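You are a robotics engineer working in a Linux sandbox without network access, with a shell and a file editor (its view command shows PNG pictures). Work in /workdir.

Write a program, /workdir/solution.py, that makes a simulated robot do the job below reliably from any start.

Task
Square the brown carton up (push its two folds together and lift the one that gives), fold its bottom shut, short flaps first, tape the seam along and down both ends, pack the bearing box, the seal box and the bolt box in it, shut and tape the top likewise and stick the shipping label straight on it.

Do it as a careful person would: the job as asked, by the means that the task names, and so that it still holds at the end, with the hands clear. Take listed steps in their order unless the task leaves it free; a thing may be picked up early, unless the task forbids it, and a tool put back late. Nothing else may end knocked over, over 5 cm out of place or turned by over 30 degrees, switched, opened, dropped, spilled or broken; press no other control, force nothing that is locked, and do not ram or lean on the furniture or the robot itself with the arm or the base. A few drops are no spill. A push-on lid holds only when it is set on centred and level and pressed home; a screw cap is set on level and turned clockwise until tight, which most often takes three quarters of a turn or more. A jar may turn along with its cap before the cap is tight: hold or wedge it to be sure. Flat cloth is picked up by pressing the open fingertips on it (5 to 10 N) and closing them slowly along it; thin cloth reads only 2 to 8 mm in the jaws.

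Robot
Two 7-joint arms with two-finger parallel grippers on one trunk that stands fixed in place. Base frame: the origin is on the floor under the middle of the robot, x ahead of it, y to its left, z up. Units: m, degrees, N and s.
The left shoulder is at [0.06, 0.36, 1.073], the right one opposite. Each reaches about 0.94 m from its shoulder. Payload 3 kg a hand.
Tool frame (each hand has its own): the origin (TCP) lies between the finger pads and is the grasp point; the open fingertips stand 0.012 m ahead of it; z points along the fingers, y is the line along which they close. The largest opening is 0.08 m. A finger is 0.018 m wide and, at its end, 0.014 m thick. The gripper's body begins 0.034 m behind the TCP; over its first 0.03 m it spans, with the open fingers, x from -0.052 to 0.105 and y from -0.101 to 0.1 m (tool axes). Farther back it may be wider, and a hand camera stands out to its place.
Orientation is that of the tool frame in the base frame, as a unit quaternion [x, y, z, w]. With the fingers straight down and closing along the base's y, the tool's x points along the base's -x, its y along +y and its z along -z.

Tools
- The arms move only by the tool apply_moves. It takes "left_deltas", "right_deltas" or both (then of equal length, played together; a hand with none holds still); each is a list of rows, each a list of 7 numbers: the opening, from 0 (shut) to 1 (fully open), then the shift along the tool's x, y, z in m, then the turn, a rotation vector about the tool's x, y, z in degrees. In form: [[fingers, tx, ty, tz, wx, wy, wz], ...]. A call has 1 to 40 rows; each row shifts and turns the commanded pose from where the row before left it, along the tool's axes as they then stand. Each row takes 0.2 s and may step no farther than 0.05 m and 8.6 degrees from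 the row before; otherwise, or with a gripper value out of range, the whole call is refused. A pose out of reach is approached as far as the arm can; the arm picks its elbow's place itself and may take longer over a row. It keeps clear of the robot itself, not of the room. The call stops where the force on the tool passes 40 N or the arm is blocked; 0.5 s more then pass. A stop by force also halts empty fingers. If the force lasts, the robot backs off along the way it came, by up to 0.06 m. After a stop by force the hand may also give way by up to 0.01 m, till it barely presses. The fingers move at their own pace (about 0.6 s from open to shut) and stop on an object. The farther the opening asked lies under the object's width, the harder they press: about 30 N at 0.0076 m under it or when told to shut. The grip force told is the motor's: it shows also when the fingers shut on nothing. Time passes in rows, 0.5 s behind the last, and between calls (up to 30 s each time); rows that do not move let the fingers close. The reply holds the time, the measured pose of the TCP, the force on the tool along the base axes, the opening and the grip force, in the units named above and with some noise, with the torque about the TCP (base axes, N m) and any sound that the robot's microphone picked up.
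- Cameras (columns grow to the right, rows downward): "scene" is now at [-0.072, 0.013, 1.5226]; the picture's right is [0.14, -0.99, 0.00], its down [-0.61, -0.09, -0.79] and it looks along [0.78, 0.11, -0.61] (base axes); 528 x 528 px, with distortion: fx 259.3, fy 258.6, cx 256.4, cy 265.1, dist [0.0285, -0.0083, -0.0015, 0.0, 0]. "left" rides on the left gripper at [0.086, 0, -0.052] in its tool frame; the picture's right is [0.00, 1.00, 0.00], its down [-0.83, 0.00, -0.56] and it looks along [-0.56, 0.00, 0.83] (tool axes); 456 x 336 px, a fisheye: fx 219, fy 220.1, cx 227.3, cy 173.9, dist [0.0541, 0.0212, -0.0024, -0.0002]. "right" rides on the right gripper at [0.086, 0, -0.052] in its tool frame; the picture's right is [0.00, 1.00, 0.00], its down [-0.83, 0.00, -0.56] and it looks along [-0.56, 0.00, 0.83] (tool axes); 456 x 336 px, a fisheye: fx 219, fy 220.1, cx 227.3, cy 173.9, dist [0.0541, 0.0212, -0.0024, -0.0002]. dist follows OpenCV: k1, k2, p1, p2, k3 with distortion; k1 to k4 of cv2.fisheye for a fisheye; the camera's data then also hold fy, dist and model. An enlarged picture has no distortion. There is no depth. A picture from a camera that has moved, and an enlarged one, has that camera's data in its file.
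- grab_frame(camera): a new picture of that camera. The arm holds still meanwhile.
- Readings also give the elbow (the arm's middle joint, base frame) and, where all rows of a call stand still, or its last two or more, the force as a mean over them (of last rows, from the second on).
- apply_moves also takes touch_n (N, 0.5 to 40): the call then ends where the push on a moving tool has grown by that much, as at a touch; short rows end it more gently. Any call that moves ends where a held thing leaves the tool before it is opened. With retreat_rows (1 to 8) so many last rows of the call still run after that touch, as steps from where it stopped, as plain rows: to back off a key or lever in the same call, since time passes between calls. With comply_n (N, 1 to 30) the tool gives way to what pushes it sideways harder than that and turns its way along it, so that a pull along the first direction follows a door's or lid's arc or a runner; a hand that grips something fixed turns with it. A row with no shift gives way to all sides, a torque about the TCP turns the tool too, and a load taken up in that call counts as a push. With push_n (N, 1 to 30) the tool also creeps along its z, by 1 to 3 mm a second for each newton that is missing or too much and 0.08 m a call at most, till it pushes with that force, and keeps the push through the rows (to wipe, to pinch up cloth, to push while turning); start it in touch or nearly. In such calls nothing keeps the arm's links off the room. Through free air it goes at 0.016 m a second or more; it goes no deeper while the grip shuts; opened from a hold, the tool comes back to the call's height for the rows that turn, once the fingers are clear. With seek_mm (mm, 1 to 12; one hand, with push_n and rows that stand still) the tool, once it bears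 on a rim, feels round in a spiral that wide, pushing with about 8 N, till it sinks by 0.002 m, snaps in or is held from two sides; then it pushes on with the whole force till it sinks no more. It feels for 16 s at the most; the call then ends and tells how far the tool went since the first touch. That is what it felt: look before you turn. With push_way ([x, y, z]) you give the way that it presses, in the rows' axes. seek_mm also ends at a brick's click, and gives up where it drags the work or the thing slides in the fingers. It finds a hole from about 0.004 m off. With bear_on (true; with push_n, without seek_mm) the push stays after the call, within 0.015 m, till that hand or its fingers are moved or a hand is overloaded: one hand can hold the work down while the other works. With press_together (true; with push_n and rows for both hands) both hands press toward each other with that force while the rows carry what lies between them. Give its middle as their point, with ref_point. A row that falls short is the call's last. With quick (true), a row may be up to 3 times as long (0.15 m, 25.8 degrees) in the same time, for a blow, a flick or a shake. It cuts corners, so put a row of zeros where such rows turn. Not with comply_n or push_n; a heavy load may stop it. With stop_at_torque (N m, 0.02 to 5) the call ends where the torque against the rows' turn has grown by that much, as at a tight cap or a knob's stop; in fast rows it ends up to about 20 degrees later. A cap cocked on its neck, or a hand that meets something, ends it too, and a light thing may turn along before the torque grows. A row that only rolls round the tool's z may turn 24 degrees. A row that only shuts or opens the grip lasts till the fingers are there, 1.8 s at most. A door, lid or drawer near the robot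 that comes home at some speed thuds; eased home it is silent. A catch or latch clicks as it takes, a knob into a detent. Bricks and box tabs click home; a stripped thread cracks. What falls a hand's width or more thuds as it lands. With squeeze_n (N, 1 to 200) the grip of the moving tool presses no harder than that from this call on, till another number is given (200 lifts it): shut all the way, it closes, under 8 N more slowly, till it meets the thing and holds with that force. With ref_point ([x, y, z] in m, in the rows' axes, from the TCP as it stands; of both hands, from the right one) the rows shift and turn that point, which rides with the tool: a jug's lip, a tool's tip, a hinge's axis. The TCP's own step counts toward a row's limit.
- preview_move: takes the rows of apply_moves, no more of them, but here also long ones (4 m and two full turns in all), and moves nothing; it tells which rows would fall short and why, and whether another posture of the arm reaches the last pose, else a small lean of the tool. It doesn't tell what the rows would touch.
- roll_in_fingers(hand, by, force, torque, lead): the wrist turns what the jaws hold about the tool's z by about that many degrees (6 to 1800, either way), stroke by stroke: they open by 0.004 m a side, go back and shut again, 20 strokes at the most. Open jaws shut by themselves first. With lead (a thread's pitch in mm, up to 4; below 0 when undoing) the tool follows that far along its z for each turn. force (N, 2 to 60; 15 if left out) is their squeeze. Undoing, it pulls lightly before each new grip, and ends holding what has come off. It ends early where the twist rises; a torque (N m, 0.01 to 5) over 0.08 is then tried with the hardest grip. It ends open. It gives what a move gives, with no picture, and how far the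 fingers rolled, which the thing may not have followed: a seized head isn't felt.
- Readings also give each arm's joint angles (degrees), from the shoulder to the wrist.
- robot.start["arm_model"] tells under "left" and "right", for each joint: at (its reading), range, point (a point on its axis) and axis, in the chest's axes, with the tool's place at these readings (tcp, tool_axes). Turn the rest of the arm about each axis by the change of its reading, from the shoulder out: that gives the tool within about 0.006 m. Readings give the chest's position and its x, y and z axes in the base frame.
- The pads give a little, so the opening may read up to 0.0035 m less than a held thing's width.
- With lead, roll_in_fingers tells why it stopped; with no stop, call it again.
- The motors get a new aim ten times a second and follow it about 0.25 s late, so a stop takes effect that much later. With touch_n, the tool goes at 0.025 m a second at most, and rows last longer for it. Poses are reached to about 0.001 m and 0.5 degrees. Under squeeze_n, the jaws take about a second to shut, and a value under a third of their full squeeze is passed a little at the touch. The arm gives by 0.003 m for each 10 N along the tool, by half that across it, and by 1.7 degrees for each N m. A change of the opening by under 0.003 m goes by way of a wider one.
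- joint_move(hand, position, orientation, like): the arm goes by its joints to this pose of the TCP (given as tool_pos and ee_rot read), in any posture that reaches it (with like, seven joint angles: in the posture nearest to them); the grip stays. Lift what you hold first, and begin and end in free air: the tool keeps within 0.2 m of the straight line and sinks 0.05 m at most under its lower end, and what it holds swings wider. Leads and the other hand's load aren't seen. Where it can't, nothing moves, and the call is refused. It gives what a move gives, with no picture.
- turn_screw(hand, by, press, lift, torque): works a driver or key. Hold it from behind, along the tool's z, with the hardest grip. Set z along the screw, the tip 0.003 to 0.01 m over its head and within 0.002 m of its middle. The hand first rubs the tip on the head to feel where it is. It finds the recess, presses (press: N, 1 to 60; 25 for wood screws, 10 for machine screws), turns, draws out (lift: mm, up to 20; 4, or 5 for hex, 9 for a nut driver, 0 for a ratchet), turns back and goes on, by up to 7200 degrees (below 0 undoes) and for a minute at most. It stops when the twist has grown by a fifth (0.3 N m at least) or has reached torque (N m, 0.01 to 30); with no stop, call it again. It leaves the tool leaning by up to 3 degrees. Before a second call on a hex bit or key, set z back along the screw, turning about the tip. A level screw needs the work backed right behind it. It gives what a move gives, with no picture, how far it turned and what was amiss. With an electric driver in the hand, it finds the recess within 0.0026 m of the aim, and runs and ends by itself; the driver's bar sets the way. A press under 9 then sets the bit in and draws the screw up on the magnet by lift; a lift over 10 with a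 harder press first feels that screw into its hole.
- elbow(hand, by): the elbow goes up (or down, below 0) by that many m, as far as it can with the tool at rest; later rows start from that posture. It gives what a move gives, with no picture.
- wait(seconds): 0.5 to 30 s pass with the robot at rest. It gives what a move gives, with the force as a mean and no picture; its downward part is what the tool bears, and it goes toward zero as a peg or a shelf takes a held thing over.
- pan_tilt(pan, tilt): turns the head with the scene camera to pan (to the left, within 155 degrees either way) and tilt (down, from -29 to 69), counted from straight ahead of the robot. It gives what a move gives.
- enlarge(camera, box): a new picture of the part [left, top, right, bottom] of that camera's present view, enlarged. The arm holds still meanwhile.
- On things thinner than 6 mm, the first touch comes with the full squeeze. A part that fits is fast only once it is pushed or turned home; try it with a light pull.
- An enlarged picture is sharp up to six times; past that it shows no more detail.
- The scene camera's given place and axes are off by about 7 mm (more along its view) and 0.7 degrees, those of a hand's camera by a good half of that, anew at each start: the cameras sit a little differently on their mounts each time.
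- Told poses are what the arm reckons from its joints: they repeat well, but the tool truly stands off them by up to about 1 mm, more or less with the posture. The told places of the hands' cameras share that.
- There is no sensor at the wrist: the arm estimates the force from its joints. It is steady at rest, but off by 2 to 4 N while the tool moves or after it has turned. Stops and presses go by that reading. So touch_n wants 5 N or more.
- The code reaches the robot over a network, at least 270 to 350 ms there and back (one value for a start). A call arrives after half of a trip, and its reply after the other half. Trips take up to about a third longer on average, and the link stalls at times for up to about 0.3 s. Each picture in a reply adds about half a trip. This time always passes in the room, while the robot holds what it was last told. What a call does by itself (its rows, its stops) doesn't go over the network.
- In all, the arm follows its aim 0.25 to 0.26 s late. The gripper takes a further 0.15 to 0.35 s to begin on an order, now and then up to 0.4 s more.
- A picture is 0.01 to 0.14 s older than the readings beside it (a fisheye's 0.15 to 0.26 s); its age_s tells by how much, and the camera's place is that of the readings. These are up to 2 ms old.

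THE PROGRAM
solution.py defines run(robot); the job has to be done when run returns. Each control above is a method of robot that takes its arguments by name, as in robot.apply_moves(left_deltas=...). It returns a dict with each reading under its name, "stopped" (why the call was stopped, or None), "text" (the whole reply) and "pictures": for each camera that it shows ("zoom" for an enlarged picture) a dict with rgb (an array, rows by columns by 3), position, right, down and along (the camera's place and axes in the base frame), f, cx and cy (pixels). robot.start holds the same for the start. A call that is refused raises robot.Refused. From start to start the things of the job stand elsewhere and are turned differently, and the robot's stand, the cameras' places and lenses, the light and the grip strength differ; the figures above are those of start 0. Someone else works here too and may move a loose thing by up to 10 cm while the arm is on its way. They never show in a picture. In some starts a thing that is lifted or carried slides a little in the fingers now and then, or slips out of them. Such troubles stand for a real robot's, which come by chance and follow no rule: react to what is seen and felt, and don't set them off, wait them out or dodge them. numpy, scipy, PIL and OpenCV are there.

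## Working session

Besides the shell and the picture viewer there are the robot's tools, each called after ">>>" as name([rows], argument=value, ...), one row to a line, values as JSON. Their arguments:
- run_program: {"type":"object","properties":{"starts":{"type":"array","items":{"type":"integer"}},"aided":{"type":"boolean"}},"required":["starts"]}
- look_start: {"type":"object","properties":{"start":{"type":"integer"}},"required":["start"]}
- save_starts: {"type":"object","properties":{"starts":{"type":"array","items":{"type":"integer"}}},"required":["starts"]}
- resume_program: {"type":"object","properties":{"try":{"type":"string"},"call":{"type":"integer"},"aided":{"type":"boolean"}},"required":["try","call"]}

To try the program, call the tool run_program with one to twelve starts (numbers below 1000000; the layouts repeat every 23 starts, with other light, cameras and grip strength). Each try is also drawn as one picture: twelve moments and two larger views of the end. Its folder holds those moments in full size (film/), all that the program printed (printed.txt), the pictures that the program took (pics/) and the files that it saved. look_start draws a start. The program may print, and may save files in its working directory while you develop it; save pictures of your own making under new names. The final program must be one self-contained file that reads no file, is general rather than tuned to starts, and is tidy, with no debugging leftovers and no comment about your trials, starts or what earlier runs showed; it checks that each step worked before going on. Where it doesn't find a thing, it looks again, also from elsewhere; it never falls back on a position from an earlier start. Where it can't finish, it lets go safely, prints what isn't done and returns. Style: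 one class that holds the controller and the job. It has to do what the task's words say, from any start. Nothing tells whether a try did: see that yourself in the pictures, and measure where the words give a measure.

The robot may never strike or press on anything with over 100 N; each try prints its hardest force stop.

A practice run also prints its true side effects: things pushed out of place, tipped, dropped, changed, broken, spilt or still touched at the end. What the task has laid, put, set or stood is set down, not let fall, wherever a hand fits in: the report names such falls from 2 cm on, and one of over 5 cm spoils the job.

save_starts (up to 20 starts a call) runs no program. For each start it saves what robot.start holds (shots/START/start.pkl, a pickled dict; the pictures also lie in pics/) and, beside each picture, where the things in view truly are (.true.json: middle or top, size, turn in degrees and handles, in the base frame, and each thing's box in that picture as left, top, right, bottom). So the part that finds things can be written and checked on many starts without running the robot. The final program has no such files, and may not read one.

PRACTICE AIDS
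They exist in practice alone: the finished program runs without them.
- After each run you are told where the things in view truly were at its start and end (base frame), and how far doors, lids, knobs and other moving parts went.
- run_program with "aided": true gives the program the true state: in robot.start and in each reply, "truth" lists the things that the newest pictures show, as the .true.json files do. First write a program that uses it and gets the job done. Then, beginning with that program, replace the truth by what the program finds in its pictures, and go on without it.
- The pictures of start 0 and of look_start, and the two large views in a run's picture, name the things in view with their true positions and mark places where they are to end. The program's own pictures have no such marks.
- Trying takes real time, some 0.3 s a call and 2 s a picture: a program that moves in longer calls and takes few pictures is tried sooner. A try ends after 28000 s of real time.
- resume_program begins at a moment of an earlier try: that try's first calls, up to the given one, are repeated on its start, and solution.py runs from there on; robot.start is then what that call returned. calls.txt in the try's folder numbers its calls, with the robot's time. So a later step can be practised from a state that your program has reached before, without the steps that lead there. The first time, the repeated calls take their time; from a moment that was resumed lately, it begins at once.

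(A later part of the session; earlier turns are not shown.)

```bash
cd /workdir && cat src/a_head.py src/b_arm.py
```

```text
"""Set up, tape, pack, shut and label a carton with a two-armed robot.

Lengths are in metres and angles in degrees, in the robot's base frame.  A pose is a pair of
a position and a matrix whose columns are the tool's axes.  The carton's `bearing` is the
direction across its seam: 0 when the seam runs from left to right, 90 when it runs ahead.
"""
import contextlib
import heapq
import itertools
import math
from functools import lru_cache, partial

import cv2
import numpy as np
from scipy.ndimage import binary_fill_holes
from scipy.spatial.transform import Rotation

X, Y, Z = np.eye(3)
HANDS = ("left", "right")
CAMERAS = (*HANDS, "scene")
ATTEMPTS = 8

# The bench: its height, how far left the arms and how near a box may go, and where the carton is worked on.
TABLE = 0.74
BENCH_DEPTH, BENCH_SPAN = (0.5, 1.02), (-0.6, 0.6)
LEFT_LIMIT, NEAREST_PLACE = 0.50, 0.59
FULL_STRETCH = 0.712
WORK_SPOT = np.array([0.66, -0.06, 0.0])
PACKING_SPOT = np.array([0.648, -0.052, 0.0])
GUN_SPOT = np.array([0.72, -0.36, 0.0])
TAPING_BEARING, SLIDING_PITCH = 60.0, 12.0

# The carton, measured between its folds, and the height of its upper long flaps' hinges.
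LENGTH, WIDTH, HEIGHT, FLAP, BOARD = 0.21, 0.15, 0.101, 0.075, 0.0036
SHORT_FLAP_DROP, SLOT = 0.004, 0.003
RIM_BOTTOM_UP, RIM_UPRIGHT = 0.9165, 0.8435
CREASE_TIME = 12.0

# What is packed, from the bottom of the pile up: length, width and height.
BOXES = {"bearing box": (0.056, 0.056, 0.024), "seal box": (0.052, 0.052, 0.020), "bolt box": (0.085, 0.045, 0.034)}
PILE_OFFSET, HOVER = 0.008, 0.95

# How the hand may stand on a box to drag it: the azimuth of its camera, and whether it leans toward it or away.
DRAGGING_STANCES = ((-35, -1), (-15, -1), (0, -1), (15, -1), (50, -1), (90, -1), (50, 1), (90, 1), (130, 1))

# The label and its feeder, in axes at the label's middle: x from its free end to the feeder's back.
LABEL_LENGTH, LABEL_WIDTH, LABEL_HEIGHT = 0.114, 0.076, 0.815
STRIP, PINCH_DEPTH, LABEL_OFFSET = LABEL_LENGTH / 3, 0.015, 0.035
FEEDER_OFFSET, FEEDER_SIZE = 0.026, (0.118, 0.120, 0.075)

# The hand: fingertip ahead of the tool point, wrist behind it, half a finger's width, its thickness, the full opening.
TIP, WRIST, HALF_FINGER, PAD, SPAN = 0.012, 0.207, 0.009, 0.014, 0.08

# The forearm as balls: how far each lies back from the wrist's joint, and aside along that joint's axis.
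FOREARM_BALLS, FOREARM_RADIUS = ((0, 0), (0, 0.045), (0, 0.09), (0.07, 0.07), (0.14, 0.05), (0.2, 0)), 0.056

# The tape gun, in axes at its grasp point: x to its nose, z up as it lies on the table.
ROLLER, ROLLER_RADIUS = np.array([0.175, -0.033, 0.0]), 0.012
HANDLE, HANDLE_SIZE = np.array([-0.0545, 0.0, 0.0]), np.array([0.127, 0.021, 0.028])
HUB, HUB_RADIUS, HANDLE_HEIGHT = np.array([0.07, 0.026, 0.023]), 0.0367, 0.769
BUTT, BUTT_TO_NOSE = np.array([-0.1, 0.0, 0.0]), 0.29
GUN_IN_TOOL = Rotation.from_euler("y", 173, degrees=True).as_matrix()

# Taping: the gun's lean on the two ends, and the height of the elbow that keeps the joints off their stops.
FIRST_WALL_LEAN, LAST_WALL_LEAN, TAPING_ELBOW = 57, -80, 1.25

# The gun is carried so low that the bench keeps its nose from sinking far.  To be turned over, it is
# hung by its butt at some height, in a grip (N) that lets it swing.
GUN_LIFT, HANGING, LIGHT_GRIP = 0.011, 1.065, 15

# Seeing: the mesh of a search, and the shares of an outline that make a good and a usable fit.
CELL, GOOD_FIT, FAIR_FIT = 0.003, 0.78, 0.6

# A lens without distortion, written as a fisheye: the series of the tangent.
PLAIN_LENS = (1 / 3, 2 / 15, 17 / 315, 62 / 2835)

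# The carton's flaps: the near and the far long one, then the short ones.
LONG, SHORT = slice(0, 2), slice(2, 4)

# Arm postures that keep the joints off their stops and the arms apart through each step.
POSTURES = {
    "park": ((10, 0, 10, 115, 0, 65, -45), (10, 15, 10, 95, 0, 70, -85)),
    "flat": ((8, 16, 13, 93, -4, 72, -67), (-5, 10, 15, 101, -3, 70, -78)),
    "tip": ((60, 7, -40, 118, 80, 35, -143), (91, 26, -93, 122, 91, 65, -151)),
    "short": ((13, 13, 3, 103, 45, 61, -6), (10, 10, -8, 105, 40, 68, -12)),
    "slide": (None, (10, 10, 15, 102, 0, 70, -100)),
    "long": ((-7, 28, 40, 81, -18, 77, -81), (81, 26, -87, 112, 60, 68, -94)),
    "turn": ((28, 50, -36, 64, 66, 100, -139), (62, -7, -51, 140, 77, 19, -118)),
    "spread": ((21, 26, 7, 97, 13, 51, -71), (10, 22, 10, 105, 4, 49, -70)),
}


# ---------------------------------------------------------------------------- geometry

def vec(*values):
    return np.array(values, float)


def unit(vector):
    return vector / np.linalg.norm(vector)


def sin(degrees):
    return math.sin(math.radians(degrees))


def cos(degrees):
    return math.cos(math.radians(degrees))


def heading(degrees):
    return vec(cos(degrees), sin(degrees), 0)


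def rotation(axis, degrees):
    return Rotation.from_rotvec(unit(axis) * math.radians(degrees)).as_matrix()


def wrap(degrees, period=360.0):
    return (degrees + period / 2) % period - period / 2


def at_height(point, height):
    return vec(point[0], point[1], height)


def shifted(pose, shift):
    return pose[0] + shift, pose[1]


def lifted(pose, height):
    return at_height(pose[0], height), pose[1]


def leaning(side, lean=0.0, up=Z):
    """Tool axes with the fingers against `up`, the camera toward `side` and the wrist leaning there."""
    z = -(side * sin(lean) + up * cos(lean))
    x = side * cos(lean) - up * sin(lean)
    return np.column_stack([x, np.cross(z, x), z])


def fingertips(point, axes, offset=0.0):
    """The pose that has the fingers' end faces on `point`, `offset` along tool x from their middle."""
    return point - axes @ vec(offset, 0, TIP), axes


def steps_between(start, goal, step, turn):
    angle = math.degrees(Rotation.from_matrix(start[1].T @ goal[1]).magnitude())
    return max(1, math.ceil(max(np.linalg.norm(goal[0] - start[0]) / step, angle / turn) - 1e-6))


def interpolate(start, goal, count):
    twist = Rotation.from_matrix(start[1].T @ goal[1]).as_rotvec()
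    return [(start[0] + (goal[0] - start[0]) * k, start[1] @ Rotation.from_rotvec(twist * k).as_matrix())
            for k in np.arange(1, count + 1) / count]


def densify(way, step=0.03, turn=8.0):
    path = way[:1]
    for start, goal in zip(way, way[1:]):
        path += interpolate(start, goal, steps_between(start, goal, step, turn))
    return path


def flap_axes(outward, fold, up=Z):
    """The direction from a flap's hinge to its edge, and its outer normal; it stands at fold 0."""
    return up * cos(fold) - outward * sin(fold), outward * cos(fold) + up * sin(fold)


def on_flap_edge(hinge, outward, fold, lean, press):
    """The fingers' end faces bearing down on a flap's edge, which pins the carton to the table."""
    along, normal = flap_axes(outward, fold)
    return fingertips(hinge + along * (FLAP - press) + normal * BOARD, leaning(outward, lean))


def on_flap_face(hinge, outward, fold, radius, axes, gap=0.0):
    """The shut fingertips against a flap's outer face, `radius` from its hinge."""
    along, normal = flap_axes(outward, fold)
    reach = HALF_FINGER * abs(axes[:, 0] @ normal) + PAD * abs(axes[:, 1] @ normal)
    return fingertips(hinge + along * radius + normal * (BOARD + gap + reach), axes)


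def clamp(centre, across, half, pitch):
    """Both hands on opposite walls, `half` from the centre, the wrists pitched toward the robot."""
    up = Z * cos(pitch) + np.cross(Z, across) * sin(pitch)
    return [fingertips(centre + side * half, leaning(side, 45, up), -HALF_FINGER) for side in (across, -across)]


def fold_pinch(middle, bearing, angle, press=None):
    """Both hands on the two outer folds of the carton while it is opened to `angle`.

    It rests on its lowest fold.  At first only the left fold is lifted, then the hands level out.
    """
    level = math.degrees(math.atan2(LENGTH * sin(angle), WIDTH + LENGTH * cos(angle)))
    roll = level * np.interp(angle, [12, 45], [0, 1])
    if press is None:
        press = np.interp(angle, [9, 25, 45], [0.012, 0.007, 0.003])
    side = heading(bearing + 90)
    left = (side * cos(angle - roll) + Z * sin(angle - roll)) * LENGTH
    right = (Z * sin(roll) - side * cos(roll)) * WIDTH
    lowest = at_height(middle - (left + right) / 2, TABLE + BOARD + np.interp(angle, [12, 45], [0, 0.004]))
    outside = unit(left - right) * (BOARD * sin(angle / 2) - 0.0005 - press)
    contact = vec(-HALF_FINGER, 0, np.interp(angle, [5, 30], [0.0045, 0]))
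    poses = []
    for fold, axes in ((left + outside, leaning(side, np.interp(angle, [40, 110], [0, 25]))),
                       (right - outside, leaning(-side, np.interp(angle, [60, 110], [0, 10])))):
        point = lowest + fold - axes @ contact
        poses.append((at_height(point, max(point[2], TABLE + TIP + 0.001)), axes))
    return poses


def block(centre, bearing, size):
    """An upright solid standing on the table: its middle, its axes and its half sizes."""
    return at_height(centre, TABLE + size[2] / 2), rotation(Z, bearing), np.array(size) / 2


def beam(start, end, radius):
    """A square solid round the line between two points."""
    along = unit(end - start)
    aside = unit(np.cross(along, Y))
    return ((start + end) / 2, np.column_stack([along, aside, np.cross(along, aside)]),
            vec(np.linalg.norm(end - start) / 2 + radius / 2, radius, radius))


def hand_blocks(pose, opening):
    """The solids of a hand: body, rear boss, camera, its bracket, the wrist and the fingers."""
    parts = [((0, 0, -0.067), (0.019, 0.1, 0.033)), ((-0.04, 0, -0.064), (0.012, 0.017, 0.018)),
             ((0.091, 0, -0.0675), (0.017, 0.012, 0.0165)), ((0.05, 0, -0.085), (0.03, 0.012, 0.012)),
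             ((0, 0, -0.135), (0.044, 0.044, 0.03))]
    for side in (1, -1):
        parts += [((0, side * (opening + PAD) / 2, -0.004), (HALF_FINGER, PAD / 2, 0.016)),
                  ((0, side * (opening / 2 + 0.011), -0.027), (HALF_FINGER, 0.011, 0.007))]
    return [(pose[0] + pose[1] @ middle, pose[1], np.array(half)) for middle, half in parts]


def clearance(solids, obstacles, rise=0.0):
    """The least gap between solids, which may rise, and obstacles, by separating axes; below zero if they overlap."""
    least = math.inf
    for (middle, axes, half), (other, other_axes, other_half) in itertools.product(solids, obstacles):
        apart = other - middle - Z * rise / 2
        if np.linalg.norm(apart) - np.linalg.norm(half) - np.linalg.norm(other_half) - rise / 2 > min(least, 0.03):
            continue
        edges = np.vstack([axes.T, other_axes.T, Z])
        ways = np.cross(edges[:, None], edges).reshape(-1, 3)
        lengths = np.linalg.norm(ways, axis=1)
        ways = ways[lengths > 0.01] / lengths[lengths > 0.01, None]
        least = min(least, np.max(np.abs(ways @ apart) - np.abs(ways @ edges.T) @ [*half, *other_half, rise / 2]))
    return least


def shortest_route(start, onward, is_goal):
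    """The cheapest chain of stops from a start to a goal; onward(*stop) lists the next ones with their costs."""
    queue, reached = [(0.0, [start])], set()
    while queue:
        cost, route = heapq.heappop(queue)
        if route[-1] not in reached:
            reached.add(route[-1])
            if is_goal(*route[-1]):
                return route[1:]
            for extra, stop in onward(*route[-1]):
                heapq.heappush(queue, (cost + extra, [*route, stop]))
    return None


# ---------------------------------------------------------------------------- arm kinematics

def arm_places(model, joints):
    """Tool position, tool axes, joint points and joint axes (chest frame) for many postures."""
    count = len(joints)
    turn, shift = np.tile(np.eye(3), (count, 1, 1)), np.zeros((count, 3))
    points, axes = np.empty((count, 7, 3)), np.empty((count, 7, 3))
    for i, (point, axis) in enumerate(zip(np.array(model["point"]), np.array(model["axis"]))):
        points[:, i], axes[:, i] = turn @ point + shift, turn @ axis
        step = Rotation.from_rotvec(np.outer(np.radians(joints[:, i] - model["at"][i]), unit(axis))).as_matrix()
        shift = shift + np.einsum("nij,nj->ni", turn, point - step @ point)
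        turn = turn @ step
    return turn @ np.array(model["tcp"]) + shift, turn @ np.array(model["tool_axes"]).T, points, axes


def follow(model, joints, pose, rounds):
    """Take many postures to a pose by least joint motion, as the robot does with its rows."""
    low, high = np.array(model["range"]).T
    for remaining in range(rounds, -1, -1):
        tool, tool_axes, points, axes = arm_places(model, joints)
        twist = Rotation.from_matrix(pose[1] @ tool_axes.transpose(0, 2, 1)).as_rotvec()
        error = np.hstack([pose[0] - tool, 0.3 * twist])
        miss = np.linalg.norm(error, axis=1)
        if not remaining:
            return joints, miss
        error *= np.minimum(1, 0.15 / np.maximum(miss, 1e-9))[:, None]
        jacobian = np.concatenate([np.cross(axes, tool[:, None] - points), 0.3 * axes], axis=2)
        pull = np.linalg.solve(jacobian.transpose(0, 2, 1) @ jacobian + 2e-4 * np.eye(6), error[..., None])
        joints = np.clip(joints + np.degrees((jacobian @ pull)[..., 0]), low, high)


def best_posture(model, path, present, solids, least_bend):
    """The posture from which an arm best follows a path (chest frame), and its margin in degrees.

    A wrist that must stay bent by `least_bend` cannot flip over on the way.
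    """
    low, high = np.array(model["range"]).T
    seeds = np.random.default_rng(0).uniform(np.maximum(low, [-100, -40, -120, 60, -150, -20, -200]),
                                             np.minimum(high, [100, 90, 120, 150, 150, 140, 110]), (200, 7))
    joints, miss = follow(model, seeds, path[0], 30)
    joints = joints[miss < 0.0005]
    if not len(joints):
        return None, -math.inf
    first = joints = joints[np.unique(np.round(joints / 12), axis=0, return_index=True)[1]]
    outward = np.sign(model["point"][0][1])

    def room(postures):
        _, _, points, axes = arm_places(model, postures)
        elbow = points[:, 3]
        forearm = [points[:, 5] + axes[:, 4] * back - axes[:, 5] * aside * outward for back, aside in FOREARM_BALLS]
        gaps = [np.linalg.norm(np.maximum(np.abs((ball - middle) @ sides) - half, 0), axis=1) - FOREARM_RADIUS
                for ball in forearm for middle, sides, half in solids]
        return np.minimum.reduce([np.minimum(postures - low, high - postures).min(axis=1), 2 * (postures[:, 3] - 33),
                                  postures[:, 5] - least_bend,
                                  700 * (LEFT_LIMIT - points[:, 3:, 1].max(axis=1)), *[1000 * gap for gap in gaps],
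                                  400 * (outward * elbow[:, 1] - 0.08), 400 * (elbow[:, 2] + 0.08)])

    margin = np.full(len(first), 25.0)
    for share in np.linspace(0.2, 0.8, 4):
        margin = np.minimum(margin, room(present + (first - present) * share) + 10)
    for pose in path:
        before = joints
        joints, miss = follow(model, joints, pose, 3)
        margin = np.minimum.reduce([margin, room(joints), 30 - 15000 * miss, 55 - np.abs(joints - before).max(axis=1)])
    best = np.argmax(margin - 0.01 * np.linalg.norm(first - present, axis=1))
    return first[best], margin[best]
```

```bash
cd /workdir && cat src/d_ctrl.py src/e_see.py
```

```text
class CartonJob:
    """The controller of the two arms and their cameras, and the job that is done with them."""

    def __init__(self, robot):
        self.robot = robot
        self.state = robot.start
        self.models = robot.start["arm_model"]
        self.aim = {hand: self.measured(hand) for hand in HANDS}
        self.jaws = {hand: 1.0 for hand in HANDS}
        self.parked = set()
        self.heard = []
        self.carried = None
        self.mounts = {camera: np.zeros(6) for camera in CAMERAS}
        self.head = None
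        self.greys = {}
        self.views = []
        self.sighted = False
        self.doubted, self.leeway = [], 0
        self.centre, self.bearing, self.shear = WORK_SPOT.copy(), 0.0, 2.0
        self.lying, self.rim, self.folds = True, RIM_BOTTOM_UP, np.zeros(4)
        self.gun_rest = self.gun_hold = None
        self.label = self.label_hold = None
        self.boxes = {}

    # ------------------------------------------------------------------------ motion

    def call(self, control, **arguments):
        """Use one of the robot's controls and keep its readings and the sounds that it heard."""
        try:
            reply = getattr(self.robot, control)(**arguments)
        except self.robot.Refused as refusal:
            raise RuntimeError(f"{control} was refused: {refusal}") from refusal
        if "left_tool_pos" in reply:
            self.state = reply
        for line in reply["text"].splitlines():
            if line.startswith("heard:"):
                self.heard += [sound.strip() for sound in line[len("heard:"):].split(",")]
        return reply

    def measured(self, hand):
        return np.array(self.state[hand + "_tool_pos"]), Rotation.from_quat(self.state[hand + "_ee_rot"]).as_matrix()

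    def opening(self, hand):
        return self.state[hand + "_opening"]

    def give(self, hand):
        """How far a hand is held off its aim by what it touches."""
        return self.measured(hand)[0] - self.aim[hand][0]

    def row_to(self, hand, pose):
        """The row that takes a hand's aim to a pose, rounded as the robot rounds it so that no error adds up."""
        point, axes = self.aim[hand]
        shift = np.round(axes.T @ (pose[0] - point), 4)
        turn = np.round(Rotation.from_matrix(axes.T @ pose[1]).as_rotvec(degrees=True), 1)
        self.aim[hand] = point + axes @ shift, axes @ Rotation.from_rotvec(turn, degrees=True).as_matrix()
        return [self.jaws[hand], *shift.tolist(), *turn.tolist()]

    def move(self, left=None, right=None, step=0.04, turn=8.0, jaws=None, **options):
        """Lead one hand or both, in step with each other, through a pose or a list of poses."""
        ways = {hand: way if isinstance(way, list) else [way] for hand, way in zip(HANDS, (left, right)) if way}
        paths = {hand: [self.aim[hand]] for hand in ways}
        for goals in zip(*ways.values()):
            count = max(steps_between(paths[hand][-1], goal, step, turn) for hand, goal in zip(ways, goals))
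            for hand, goal in zip(ways, goals):
                paths[hand] += interpolate(paths[hand][-1], goal, count)
        self.parked -= set(ways)
        if jaws is not None:
            self.jaws.update(dict.fromkeys(ways, jaws))
        for first in range(0, len(paths[next(iter(ways))]) - 1, 40):
            rows = {hand + "_deltas": [self.row_to(hand, pose) for pose in path[first + 1:first + 41]]
                    for hand, path in paths.items()}
            reply = self.call("apply_moves", **rows, **options)
            if reply["stopped"] or "out of reach" in reply["text"]:
                self.aim = {hand: self.measured(hand) for hand in HANDS}
                if "touch_n" in options and "as much as was asked" in reply["text"]:
                    return
                raise RuntimeError(reply["stopped"] or "a pose was out of reach")

    def move_both(self, *pairs, **options):
        self.move([pair[0] for pair in pairs], [pair[1] for pair in pairs], **options)

    def grip(self, hand, jaws, squeeze=200):
        self.jaws[hand] = jaws
        self.call("apply_moves", **{hand + "_deltas": [[jaws, 0, 0, 0, 0, 0, 0]]}, squeeze_n=squeeze)
        return self.opening(hand)

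    def swing_to(self, hand, pose, posture):
        """Take a hand through free air to a pose, by its joints and into a posture near the given one."""
        if posture is None:
            raise RuntimeError("a pose is out of reach")
        self.parked.discard(hand)
        reply = self.call("joint_move", hand=hand, position=pose[0].tolist(),
                          orientation=Rotation.from_matrix(pose[1]).as_quat().tolist(),
                          like=[float(angle) for angle in posture])
        if reply["stopped"]:
            self.aim = {hand: self.measured(hand) for hand in HANDS}
            raise RuntimeError(reply["stopped"])
        self.aim[hand] = pose

    def begin(self, step, left=None, right=None, height=0.19):
        """Bring the hands high above the first poses of a step, in postures that suit it, and glance at the carton."""
        hovers = {hand: lifted(pose, self.rim + height) for hand, pose in zip(HANDS, (left, right)) if pose}
        apart = 0.1 * (len(hovers) - 1) + 0.025 * self.leeway
        for hand, hover in hovers.items():
            outward = Y if hand == "left" else -Y
            self.swing_to(hand, shifted(hover, outward * apart), POSTURES[step][HANDS.index(hand)])
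        if apart:
            self.move(**hovers)
        self.confirm("carton", "scene", self.carton_shape())

    def plan(self, hand, way, obstacles=(), least_bend=-math.inf):
        """The posture in which to begin a way, and the joints' margin along it."""
        chest, axes = np.array(self.state["chest position"]), np.array(self.state["chest axes"])
        path = [(axes @ (point - chest), axes @ tool) for point, tool in densify(way)]
        solids = [(axes @ (middle - chest), axes @ sides, half) for middle, sides, half in obstacles]
        return best_posture(self.models[hand], path, np.array(self.state[hand + "_joint angles"]), solids, least_bend)

    def stretch(self, hand, pose):
        """How far from its shoulder the wrist of an arm would be at a pose."""
        shoulder = np.array(self.state["chest position"]) + self.models[hand]["point"][0]
        to_shoulder = shoulder - (pose[0] - pose[1][:, 2] * WRIST)
        along = to_shoulder @ pose[1][:, 2]
        return math.hypot(along, math.sqrt(to_shoulder @ to_shoulder - along ** 2) - 0.088)

    def in_reach(self, hand, pose):
        """A pose, drawn back toward the robot as far as the arm needs it."""
        poses = [shifted(pose, -X * back) for back in np.arange(0, 0.2, 0.01)]
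        return next((pose for pose in poses if self.stretch(hand, pose) < FULL_STRETCH - 0.015), poses[-1])

    def park(self, *hands):
        """Raise the hands clear of the carton and take them to where their cameras overlook it."""
        hands = [hand for hand in hands or HANDS if hand not in self.parked]
        low = {hand: self.in_reach(hand, lifted(self.aim[hand], self.rim + 0.17)) for hand in hands
               if self.aim[hand][0][2] < self.rim + 0.16}
        if low:
            self.move(**low)
        for hand in hands:
            side, distance = (heading(120), 0.19) if hand == "left" else (heading(-72), 0.17)
            self.swing_to(hand, (at_height(WORK_SPOT + side * distance, self.rim + 0.25), leaning(side, 8)),
                          POSTURES["park"][HANDS.index(hand)])
            self.sighted = False
        wide = {hand: self.aim[hand] for hand in hands if self.jaws[hand] < 1}
        if wide:
            self.move(**wide, jaws=1.0)
        self.parked.update(hands)

    def stand_aside(self):
        """Take the parked right hand out of the left arm's way."""
        self.move(right=shifted(self.aim["right"], vec(-0.15, -0.15, 0)))

    def withdraw(self, hands):
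        """Set down what is carried, let go and take the hands clear."""
        carried, self.carried = self.carried, None
        with contextlib.suppress(RuntimeError):
            if carried and self.opening(carried[0]) > 0.01:
                carried[1]()
        for hand in set(hands) - self.parked:
            with contextlib.suppress(RuntimeError):
                self.grip(hand, min(1.0, self.opening(hand) / SPAN + 0.15))
                self.move(**{hand: shifted(self.aim[hand], (Z - self.aim[hand][1][:, 2]) * 0.02)}, step=0.01)
        with contextlib.suppress(RuntimeError):
            self.park(*hands)
        self.sighted = False

    def persist(self, name, done, action, hands=HANDS):
        """Repeat an action until its check passes; after a setback, withdraw and vary the leeway that moves keep."""
        for attempts_left in range(ATTEMPTS, -1, -1):
            try:
                if done():
                    return
                if attempts_left:
                    action()
            except RuntimeError as setback:
                print(f"Setback in {name}: {setback}")
                self.withdraw(hands)
                self.leeway = (self.leeway + 1) % 3
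        raise RuntimeError(f"{name} has not worked")

    # ------------------------------------------------------------------------ seeing

    def screens(self, camera):
        """The parts of the arms that may hide something from a camera."""
        solids = []
        for hand in HANDS:
            point, axes = self.measured(hand)
            parts = hand_blocks((point, axes), self.opening(hand))
            wrist, elbow = point - axes[:, 2] * WRIST, np.array(self.state[hand + "_elbow"])
            solids += parts[-4:] if hand == camera else [*parts, beam(wrist, elbow, 0.09)]
        return [(middle, axes, half + 0.003) for middle, axes, half in solids]

    def view(self, camera, target=at_height(WORK_SPOT, RIM_UPRIGHT)):
        """A new picture, sorted by colours: of a hand's camera, or of the head's round a target."""
        if camera in HANDS:
            picture = self.call("grab_frame", camera=camera)["pictures"][camera]
            rows, columns = np.indices(picture["rgb"].shape[:2])
            aside, down = columns - picture["cx"], rows - picture["cy"]
            field = (np.hypot(aside, down) < 245) & (down < 158 - 0.0012 * aside ** 2)
        else:
            column, row = np.clip(project(self.head, target), 90, 437).astype(int).tolist()
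            box = [column - 90, row - 90, column + 90, row + 90]
            picture = self.call("enlarge", camera=camera, box=box)["pictures"]["zoom"]
            field = np.ones(picture["rgb"].shape[:2])
        view = dict(optics(picture, picture["dist"] if camera in HANDS else PLAIN_LENS),
                    rgb=np.float32(picture["rgb"]), field=np.float32(field), screens=self.screens(camera))
        if camera not in self.greys:
            self.greys[camera] = bench_grey(view)
        return dict(remounted(view, self.mounts[camera]), **colour_layers(view, self.greys[camera]))

    def calibrate(self):
        """Measure how the cameras sit on their mounts, from many views of the flat carton."""
        def scene(x, y, bearing, *errors):
            mounts = dict(zip(CAMERAS, np.reshape(errors, (3, 6))))
            return [remounted(view, mounts[camera]) for camera, view in views], lying_shape(x, y, bearing, 2)

        self.call("pan_tilt", pan=-5, tilt=44)
        self.park("right")
        self.park("left")
        self.head = optics(self.call("grab_frame", camera="scene")["pictures"]["scene"], PLAIN_LENS)
        views = [(camera, self.view(camera)) for camera in CAMERAS]
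        for left, right, height in ((65, -165, 1.0), (110, -110, 0.94), (165, -65, 1.0)):
            self.move(*[(at_height(WORK_SPOT + heading(azimuth) * 0.16, height), leaning(heading(azimuth), 5))
                        for azimuth in (left, right)])
            views += [(hand, self.view(hand)) for hand in HANDS]
        spread = np.repeat([0.003, 0.007, 0.003, 0.007, 0.007, 0.012], 3)
        place = search_lying([view for camera, view in views if camera in HANDS], 2)
        values, agreement = fit_outline(scene, "carton", (*place, *np.zeros(18)),
                                        (0.02, 0.02, 5, *spread), (0.02, 0.012, 0.008, 0.005, 0.003, 0.003), 0.012)
        if agreement < GOOD_FIT:
            raise RuntimeError("the views of the carton do not agree")
        self.mounts = dict(zip(CAMERAS, values[3:].reshape(3, 6)))

    def find(self, name, hands, make_out):
        """Make a thing out from where the hands are or, failing that, from places round about."""
        home = {hand: self.aim[hand] for hand in hands}
        for shift in (None, vec(-0.07, 0, 0.03), vec(0.1, 0, -0.02), vec(0, 0.08, -0.02), vec(0, -0.08, -0.02)):
            if shift is not None:
                self.move(**{hand: self.in_reach(hand, shifted(pose, shift)) for hand, pose in home.items()})
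            self.views = [self.view(hand) for hand in hands]
            values, agreement = make_out(self.views)
            if shift is not None:
                self.move(**home)
            if agreement > FAIR_FIT:
                return values
        raise RuntimeError(f"the {name} is not to be seen")

    def confirm(self, name, camera, solids):
        """Glance at a thing before touching it, unless it has been doubted and then seen again at this place."""
        def scene(x, y):
            return views, [(middle + (x, y, 0), axes, half) for middle, axes, half in solids]

        if any(np.linalg.norm(solids[0][0] - place) < 0.005 for place in self.doubted):
            return
        views = [self.view(camera, np.mean([middle for middle, _, _ in solids], axis=0))]
        shift, agreement = fit_outline(scene, name, (0, 0), (0.01, 0.01), (0.008, 0.005, 0.004), 0.005)
        if agreement < 0.45 or np.linalg.norm(shift) > 0.01:
            self.doubted.append(solids[0][0])
            raise RuntimeError(f"the {name} has moved")

    def carton_shape(self):
        if self.lying:
            return lying_shape(*self.centre[:2], self.bearing, self.shear)
        return standing_shape(self.rim, *self.centre[:2], self.bearing, self.shear, *self.folds)

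    def find_lying_carton(self):
        self.park()
        x, y, self.bearing, self.shear = self.find("carton", HANDS, lambda views: make_out_lying(views, self.shear))
        self.centre = vec(x, y, 0)

    def find_carton(self, hands=HANDS):
        """Find the standing carton and its flaps, unless the hands have stayed parked since the last time."""
        self.park(*hands)
        if not self.sighted:
            x, y, self.bearing, self.shear, *folds = self.find(
                "carton", hands, lambda views: make_out_standing(views, self.rim, self.folds))
            self.centre, self.folds, self.sighted = vec(x, y, 0), np.array(folds), True

    def overlook(self, hand):
        """Take a hand's camera over its side of the bench."""
        pose = (vec(0.70, 0.27 if hand == "left" else -0.36, TABLE + 0.32), leaning(-X, -12))
        self.swing_to(hand, pose, self.plan(hand, [pose])[0])

    def find_gun(self):
        """The tape gun's x, y and bearing, and whether it is overturned."""
        self.overlook("right")
        return self.find("tape gun", ["right"], make_out_gun)

    def find_label(self):
        self.overlook("left")
        x, y, bearing = self.find("label", ["left"], make_out_label)
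        self.label = (vec(x, y, LABEL_HEIGHT), bearing)

    def find_boxes(self, names):
        """Find the feeder by its label, and some boxes."""
        self.find_label()
        feeder, self.boxes = feeder_shape(*self.label[0][:2], self.label[1]), {}
        for name in names:
            x, y, bearing = self.find(name, ["left"], lambda views: make_out_box(hidden_by(feeder, views), name))
            self.boxes[name] = (vec(x, y, 0), bearing, BOXES[name])

    def gun_in_hand(self):
        """The held gun's grasp point and axes in the tool's frame, from the head's view of its handle."""
        def in_tool(x, z, pitch):
            return vec(x, 0, z), rotation(Y, pitch) @ GUN_IN_TOOL

        def scene(*values):
            grasp, sides = in_tool(*values)
            return views, gun_shape(point + axes @ grasp, axes @ sides)[:1]

        point, axes = self.measured("right")
        views = [self.view("scene", point)]
        values, agreement = fit_outline(scene, "tape gun", np.zeros(3), (0.005, 0.005, 8), spacing=0.003)
        if agreement < FAIR_FIT:
            raise RuntimeError("the tape gun does not sit in the hand")
        return in_tool(*values)

    def label_in_hand(self):
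        """Where the label that hangs over the carton is pinched, and its axes there, in the tool's frame."""
        def in_tool(along, aside, twist):
            point, axes = self.label_hold
            return point + axes @ vec(along, aside, 0), axes @ rotation(Z, twist)

        def make_out(views):
            def scene(along, aside, twist, droop):
                pinch, sides = in_tool(along, aside, twist)
                (middle, sides, half), hanging = hanging_shape(point + axes @ pinch, axes @ sides, droop)
                return hidden_by([(middle, sides, half + 0.012)], views), [hanging]

            return fit_outline(scene, "not carton", (0, 0, 0, 10), (0.005, 0.005, 8, 5), spacing=0.003)

        point, axes = self.measured("left")
        return in_tool(*self.find("held label", ["right"], make_out)[:3])

    # ------------------------------------------------------------------------ checks

    def is_square(self):
        self.find_lying_carton()
        return abs(self.shear - 90) < 3.5

    def stands(self, rim):
        """Whether the carton has been stood with its rim at this height, and is seen so."""
        if self.lying or self.rim != rim:
            return False
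        self.find_carton()
        return True

    def stands_at(self, bearing, spot, slack):
        self.find_carton()
        return abs(self.bearing - bearing) < 5 * slack and np.linalg.norm(self.centre - spot) < 0.012 * slack

    def has_folds(self, flaps, least, most):
        self.find_carton()
        return all(least < fold < most for fold in self.folds[flaps])

    def is_packed(self, name):
        """Whether a box's colour shows through the carton's opening."""
        self.find_carton()
        top, across, along = self.carton_axes()
        grid = np.stack(np.meshgrid(*[np.linspace(-0.48, 0.48, 60)] * 2), -1)
        opening = top + grid @ [along * LENGTH, across * WIDTH]
        return any(np.mean(sample(view[name], project(view, opening)) > 0.8) > 0.004 for view in self.views)

    def is_taped(self):
        """Whether tape shows on both sides of the seam and down both ends."""
        if not self.has_folds(LONG, 60, 130):
            return False
        top, across, along = self.carton_axes()
        end = along * (LENGTH / 2 + BOARD)
        seam = (top + Z * BOARD - end * 0.9, top + Z * BOARD + end * 0.9)
        first, last = [(top + side - Z * 0.008, top + side - Z * 0.03) for side in (-end, end)]
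        if not (shows_tape(self.views[0], seam, across) and shows_tape(self.views[0], last, across)):
            return False
        self.move(right=shifted(self.aim["right"], vec(0.09, 0, -0.15)))
        return shows_tape(self.view("right"), first, across)

    def is_labelled(self):
        """Whether the label lies flat and straight on the carton."""
        self.find_carton()
        end, bearing = self.label_spot()
        x, y, height = end - heading(bearing) * LABEL_LENGTH / 2
        values, agreement = fit_outline(lambda *values: (self.views, label_shape(*values)), "label",
                                        (x, y, bearing, height), (0.01, 0.01, 8, 0.003), spacing=0.004)
        return agreement > FAIR_FIT and abs(values[2] - bearing) < 10
```

```bash
cd /workdir && ./build.py && awk 'length>120' src/[a-k]_*.py | wc -l; timeout 500 ./dry.sh 2>&1 | tail -30 | cut -c1-200
```

```text
0
== 12 folding the short top flaps t=517.7999999999848
== 13 shutting and taping the top t=556.9999999999883
      HANDS fold_long_flap:1255 15
      HANDS fold_long_flap:1256 20
fold_long_flap:1256  marg L49(j2) R51(j2) q4 77/111 q6 60/51 ely 0.28 gap 14 err 0 | [6,45,36,77,-27,66,-75] [67,48,-53,111,102,51,-109] hh 81
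      HANDS fold_long_flap:1264 21
      HANDS fold_long_flap:1266 14
fold_long_flap:1266  marg L47(j6) R51(j2) q4 116/111 q6 14/51 ely 0.28 gap 3 err 0 | [23,31,11,116,-27,14,26] [67,48,-53,111,102,51,-109] hh 14
      HANDS fold_long_flap:1267 19
fold_long_flap:1267  marg L47(j6) R53(j2) q4 116/113 q6 14/51 ely 0.26 gap 7 err 0 | [23,31,11,116,-27,14,26] [69,39,-61,117,94,53,-109] hh 49
    plan right [-17  30  19  89 -11  70  -5] margin 18 cpu 0.4
tape_seam:1474       marg L47(j6) R18(j7) q4 116/49 q6 14/47 ely 0.26 gap 198 err 0 | [23,31,11,116,-27,14,26] [-14,81,35,49,85,50,101] hh inf
<lambda>:2           marg L47(j6) R18(j7) q4 116/50 q6 14/48 ely 0.26 gap 206 err 0 | [23,31,11,116,-27,14,26] [-18,77,37,59,88,48,95] hh inf
      HANDS <lambda>:2 15
      HANDS tape_seam:1485 18
round_corner:1452    marg L31(j2) R18(j5) q4 76/137 q6 59/49 ely 0.37 gap 93 err 0 | [-13,68,55,76,-17,59,-91] [-14,38,54,142,146,64,-98] hh inf
<lambda>:2           marg L31(j2) R18(j5) q4 76/142 q6 59/63 ely 0.37 gap 170 err 0 | [-13,68,55,76,-17,59,-91] [-15,38,53,142,144,63,-97] hh inf
<lambda>:2           marg L31(j2) R20(j5) q4 76/139 q6 59/63 ely 0.37 gap 170 err 0 | [-13,68,55,76,-17,59,-91] [-12,44,48,139,142,65,-100] hh inf
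lay_gun_down:1426    marg L35(j2) R16(j5) q4 74/91 q6 66/40 ely 0.38 gap 157 err 0 | [-16,64,57,74,-16,66,-92] [-24,51,27,91,-28,52,5] hh inf
== 14 sticking the label on t=752.6000000000187
    plan left [-21  23  16 114 -99   0   1] margin 24 cpu 0.3
    plan left [ 39  26 -30 114  99   1   7] margin 20 cpu 0.2
take_label:1676      marg L24(j5) R51(j4) q4 96/123 q6 6/67 ely 0.46 gap 580 err 0 | [-24,47,23,96,-132,9,25] [-6,-7,2,123,8,67,-115] hh inf
      HANDS stick_label:1699 24
      HANDS stick_label:1700 13
stick_label:1700     marg L39(j5) R43(j2) q4 104/60 q6 10/72 ely 0.32 gap 10 err 0 | [0,40,29,104,-125,10,18] [9,55,17,68,10,72,-123] hh 19
== 15 putting the tape gun back t=820.9000000000285
    plan right [-17  30  19  89 -11  70  -5] margin 18 cpu 0.5
== 16 end t=832.9000000000294
```

```bash
cd /workdir && cp -r src /tmp/bak/src069 && ./build.py --final && wc solution.py && grep -n "truth\|open(\|pickle" solution.py | head; cat src/f_carton.py
```

```text
 1749 10747 91485 solution.py

    # ------------------------------------------------------------------------ setting the carton up

    def carton_axes(self):
        """The middle of the carton's upper opening, and the directions across and along its seam."""
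        return at_height(self.centre, self.rim), heading(self.bearing), heading(self.bearing + 90)

    def square_up(self):
        """Make the next move toward a square carton."""
        if self.shear > 45:
            self.true_corners()
        elif np.linalg.norm(self.centre - WORK_SPOT) < 0.01 and abs(self.bearing) < 3:
            self.open_carton()
        else:
            self.slide_flat_carton()

    def slide_flat_carton(self):
        """Slide the flat carton to the work spot under the fingertips, clear of the other things."""
        def pressing(share, height):
            centre, bearing = self.centre + (WORK_SPOT - self.centre) * share, self.bearing * (1 - share)
            return [fingertips(at_height(centre + side * 0.085, TABLE + height), leaning(side))
                    for side in (heading(bearing + 90), heading(bearing - 90))]

        self.begin("flat", *pressing(0, 0))
        self.move_both(pressing(0, 0.025), jaws=0.6)
        self.move_both(pressing(0, 0.005), step=0.005)
        self.move_both(*[pressing(share, 0.005) for share in np.linspace(0, 1, 6)], step=0.008)
        self.move_both(pressing(1, 0.02), step=0.01)

    def open_carton(self):
        """Push the two folds together, lift the one that gives, and bend the corners past square."""
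        def pinch(angle, press=None):
            middle = self.centre - heading(self.bearing + 90) * np.interp(angle, [30, 120], [0, 0.026])
            return fold_pinch(middle, self.bearing, angle, press)

        self.begin("flat", *pinch(2, -0.008))
        self.move_both([shifted(pose, Z * 0.02) for pose in pinch(2, -0.008)], jaws=0.6)
        self.move_both(pinch(2, -0.008), pinch(2), step=0.004)
        self.move_both(*[pinch(angle) for angle in (*range(3, 12), *range(12, 133, 3))])
        self.call("wait", seconds=CREASE_TIME)
        self.move_both(*[pinch(angle) for angle in range(129, 86, -3)])
        side = heading(self.bearing + 90)
        self.move_both([shifted(pose, side * away + Z * 0.03) for pose, away in zip(pinch(87), (0.03, -0.03))],
                       step=0.02)
        self.shear = 80.0

    def true_corners(self):
        """Draw the top of the lying carton sideways until its corners are right angles."""
        def on_top(shear, press):
            side = heading(self.bearing + 90)
            aside = WIDTH * (cos(self.shear) / 2 - cos(shear)) - 0.05
            return fingertips(self.centre + side * aside + Z * (TABLE + 2 * BOARD + WIDTH * sin(shear) - press),
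                              leaning(-side))

        self.begin("flat", right=on_top(self.shear, 0))
        self.move(right=on_top(self.shear, -0.015), jaws=0.6)
        self.move(right=[on_top(shear, 0.004) for shear in np.linspace(self.shear, 90.5, 7)], step=0.005)
        self.move(right=on_top(90.5, -0.01), step=0.004)
        self.shear = 90.0

    def tip(self, centre, across, half, pitches, clear, goal):
        """Clamp the carton between the hands, lift it to `clear`, tip it and set it down at `goal`."""
        def set_down():
            self.carried = None
            self.move_both(clamp(goal + Z * 0.01, Y, held, end), step=0.02)
            self.move_both(clamp(goal, Y, held, end), step=0.004)
            self.move_both(clamp(goal, Y, half + 0.018, end), step=0.008)

        (start, end), held = pitches, half - 0.005
        self.move_both(clamp(centre, across, held, start), step=0.008)
        if (self.give("left") - self.give("right")) @ across < 0.004:
            raise RuntimeError("the carton is not between the hands")
        self.carried = ("left", set_down)
        self.move_both(clamp(at_height(centre, clear), across, held, start),
                       *[clamp(at_height(centre + (goal - centre) * k, clear), unit(across + (Y - across) * k), held,
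                               start + (end - start) * k) for k in np.linspace(0, 1, 14)], step=0.02)
        set_down()

    def stand_bottom_up(self):
        """Tip the lying carton onto its top flaps."""
        self.persist("squaring the carton up", self.is_square, self.square_up)
        centre, across = at_height(self.centre, TABLE + BOARD + WIDTH / 2), heading(self.bearing + 90)
        half = LENGTH / 2 + BOARD
        self.begin("tip", *clamp(centre, across, half + 0.02, 35))
        self.move_both(clamp(centre, across, half + 0.02, 35), jaws=1.0)
        self.tip(centre, across, half, (35, -55), 0.90, at_height(WORK_SPOT, RIM_BOTTOM_UP - HEIGHT / 2))
        self.lying = False

    def turn_upright(self):
        """Turn the carton over onto its taped bottom, by two quarter turns about its cross axis."""
        self.find_carton()
        self.slide_between_hands(90, WORK_SPOT)
        half, spot, pitch = WIDTH / 2 + BOARD, at_height(WORK_SPOT, RIM_BOTTOM_UP - HEIGHT / 2), SLIDING_PITCH
        for clear, height in ((0.925, TABLE + BOARD + LENGTH / 2), (0.875, RIM_UPRIGHT - HEIGHT / 2 + 0.001)):
            self.move_both(*[clamp(spot, Y, half + 0.018, angle) for angle in np.linspace(pitch, -56, 12)])
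            self.tip(spot, Y, half, (-56, 34), clear, at_height(spot, height))
            spot, pitch = at_height(spot, height), 34
        self.rim, self.folds = RIM_UPRIGHT, np.zeros(4)

    def turn_to(self, bearing, spot=WORK_SPOT, slack=1):
        """Slide the standing carton round and onto a spot."""
        self.persist("sliding the carton round", lambda: self.stands_at(bearing, spot, slack),
                     lambda: (self.slide_by_flap if self.folds[0] < 75 else self.slide_between_hands)(bearing, spot))

    def slide_by_flap(self, bearing, spot):
        def holding(share, lift):
            angle = self.bearing + (bearing - self.bearing) * share
            edge, normal = flap_axes(-heading(angle), self.folds[0])
            hinge = self.centre + (spot - self.centre) * share - heading(angle) * WIDTH / 2 + Z * (self.rim + lift)
            return hinge + edge * (FLAP - 0.015) + normal * BOARD / 2, leaning(heading(angle - 90), 0, edge)

        grasp = holding(0, 0)
        self.begin("slide", right=grasp)
        self.move(right=[shifted(grasp, -grasp[1][:, 2] * 0.05), grasp], step=0.025, jaws=0.6)
        self.grip("right", 0.0)
        self.move(right=[holding(share, 0.001) for share in np.linspace(0, 1, 16)], step=0.01)
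        self.grip("right", 0.5)

    def slide_between_hands(self, bearing, spot):
        def holding(share, gap):
            height = self.rim - HEIGHT / 2 + min(0.008, 0.032 * share, 0.032 * (1 - share))
            across = heading(self.bearing + (bearing - self.bearing) * share)
            return clamp(at_height(self.centre + (spot - self.centre) * share, height), across,
                         WIDTH / 2 + BOARD + gap, SLIDING_PITCH)

        self.begin("turn", *holding(0, 0.03), height=0.1)
        self.move_both(holding(0, 0.02), jaws=0.8)
        self.move_both(*[holding(share, -0.005) for share in np.linspace(0, 1, 9)], holding(1, 0.018), step=0.008)

    # ------------------------------------------------------------------------ flaps

    def fold_short_flaps(self):
        """Fold both short flaps in at once, so that the pushes cancel, and a little too far."""
        def pushing(fold, gap=0.0):
            radius = np.interp(fold, [60, 110], [0.05, 0.036])
            poses = []
            for side in (along, -along):
                up, outward = flap_axes(side, -40)
                poses.append(on_flap_face(top + side * LENGTH / 2 - Z * SHORT_FLAP_DROP, side, fold, radius,
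                                          leaning(outward * sin(25) - across * cos(25), 0, up), gap))
            return poses

        self.turn_to(0.0)
        top, across, along = self.carton_axes()
        start = min(*self.folds[SHORT], 0)
        ready = pushing(start, 0.025)
        self.begin("short", *ready)
        self.move_both([shifted(pose, Z * 0.06 + side * 0.03) for pose, side in zip(ready, (along, -along))],
                       ready, jaws=0.0)
        self.move_both(*[pushing(fold) for fold in np.arange(120, start, -5)[::-1]])
        self.call("wait", seconds=CREASE_TIME)
        self.move_both(*[pushing(fold) for fold in range(110, 29, -10)], pushing(30, 0.02))
        self.folds[SHORT] = 63

    def fold_long_flaps(self):
        """Fold the long flaps over the short ones, and end with the left hand holding both down.

        One hand always pins the carton, or the other would push it over the table.
        """
        def pushing(hand, fold, gap=0.0):
            side, offset = (across, 0.0) if hand == "left" else (-across, -0.045)
            hinge, lean = top + side * WIDTH / 2 + along * offset, np.interp(fold, [-25, 0, 20, 45], [47, 30, 30, 38])
            if fold < 48:
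                return on_flap_edge(hinge, side, fold, lean, 0.003 - gap)
            radius = np.interp(fold, [48, 85], [0.066, 0.045])
            return on_flap_face(hinge, side, fold, radius, leaning(side, lean), gap)

        self.turn_to(TAPING_BEARING)
        top, across, along = self.carton_axes()
        near, far = self.folds[LONG]
        hold = (top + across * 0.047 + Z * 0.011, leaning(across))
        folds = np.linspace(near, 92, 28)
        pushes = [pushing("right", fold, np.interp(fold, [80, 92], [0, -0.005])) for fold in folds]
        self.begin("long", hold, pushing("right", near, 0.013))
        self.folds[LONG] = 52
        self.jaws.update(left=1.0, right=0.6)
        if far < 20:
            self.move(shifted(hold, Z * 0.05), pushing("right", near, 0.013))
            self.move(left=hold, step=0.01)
            self.move([shifted(hold, -Z * np.interp(fold, [0, 30], [0, 0.006])) for fold in folds], pushes, step=0.005)
            self.move(left=shifted(hold, Z * 0.1))
        else:
            self.move(right=pushing("right", near, 0.013))
            self.move(right=pushes, step=0.005)
        self.move(left=[pushing("left", far, 0.03), pushing("left", far, 0.011)])
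        self.move(left=[pushing("left", fold) for fold in np.linspace(far, 92, 28)], step=0.005)
        self.move(left=[pushing("left", fold, 0.02) for fold in (80, 65, 50, 35)], step=0.02)
        both = self.holding_seam()
        self.move(left=[shifted(both, Z * 0.13 + across * 0.06 + along * 0.03),
                        shifted(both, Z * 0.07 + across * 0.02)], jaws=0.45)
        self.move(left=[shifted(both, Z * 0.03 + across * 0.005), both], step=0.006)
        self.move(right=shifted(self.aim["right"], Z * 0.06 - across * 0.05 - along * 0.02), step=0.02)

    def holding_seam(self):
        """The left hand's pose with one finger on each long flap, where the tape comes last."""
        top, _, along = self.carton_axes()
        return fingertips(top + along * 0.08 + Z * (BOARD - 0.006), leaning(along, 20), HALF_FINGER)

    def spread_flaps(self, flaps):
        """Bend a pair of flaps outward, to make room for a hand."""
        def inside(fold, lift=0.0):
            return [fingertips(top + side * reach + flap_axes(side, fold)[0] * 0.055 + Z * lift,
                               leaning(side, 15), HALF_FINGER) for side in (outward, -outward)]

        bearing, spot, reach = (0, WORK_SPOT, LENGTH / 2) if flaps == SHORT else (90, PACKING_SPOT, WIDTH / 2)
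        self.turn_to(bearing, spot)
        top, outward = self.carton_axes()[0], heading(self.bearing + 90 - bearing)
        self.begin("spread", *inside(14))
        self.move_both(inside(14), jaws=0.8)
        self.move_both(*[inside(fold) for fold in np.linspace(14, -80, 16)], step=0.01)
        self.move_both(inside(-50), inside(-20, 0.02), step=0.015)
        self.folds[flaps] = -38

    def raise_long_flaps(self):
        """Push both long flaps back from outside until they stand upright again."""
        def outside(reach):
            return [fingertips(top + side * reach + Z * 0.048, leaning(side, 15), -HALF_FINGER)
                    for side in (across, -across)]

        self.turn_to(90, PACKING_SPOT)
        top, across, _ = self.carton_axes()
        self.begin("spread", *outside(0.145))
        self.move_both(outside(0.145), jaws=0.8)
        self.move_both(outside(0.075), outside(0.11), step=0.01)
        self.folds[LONG] = -15
```

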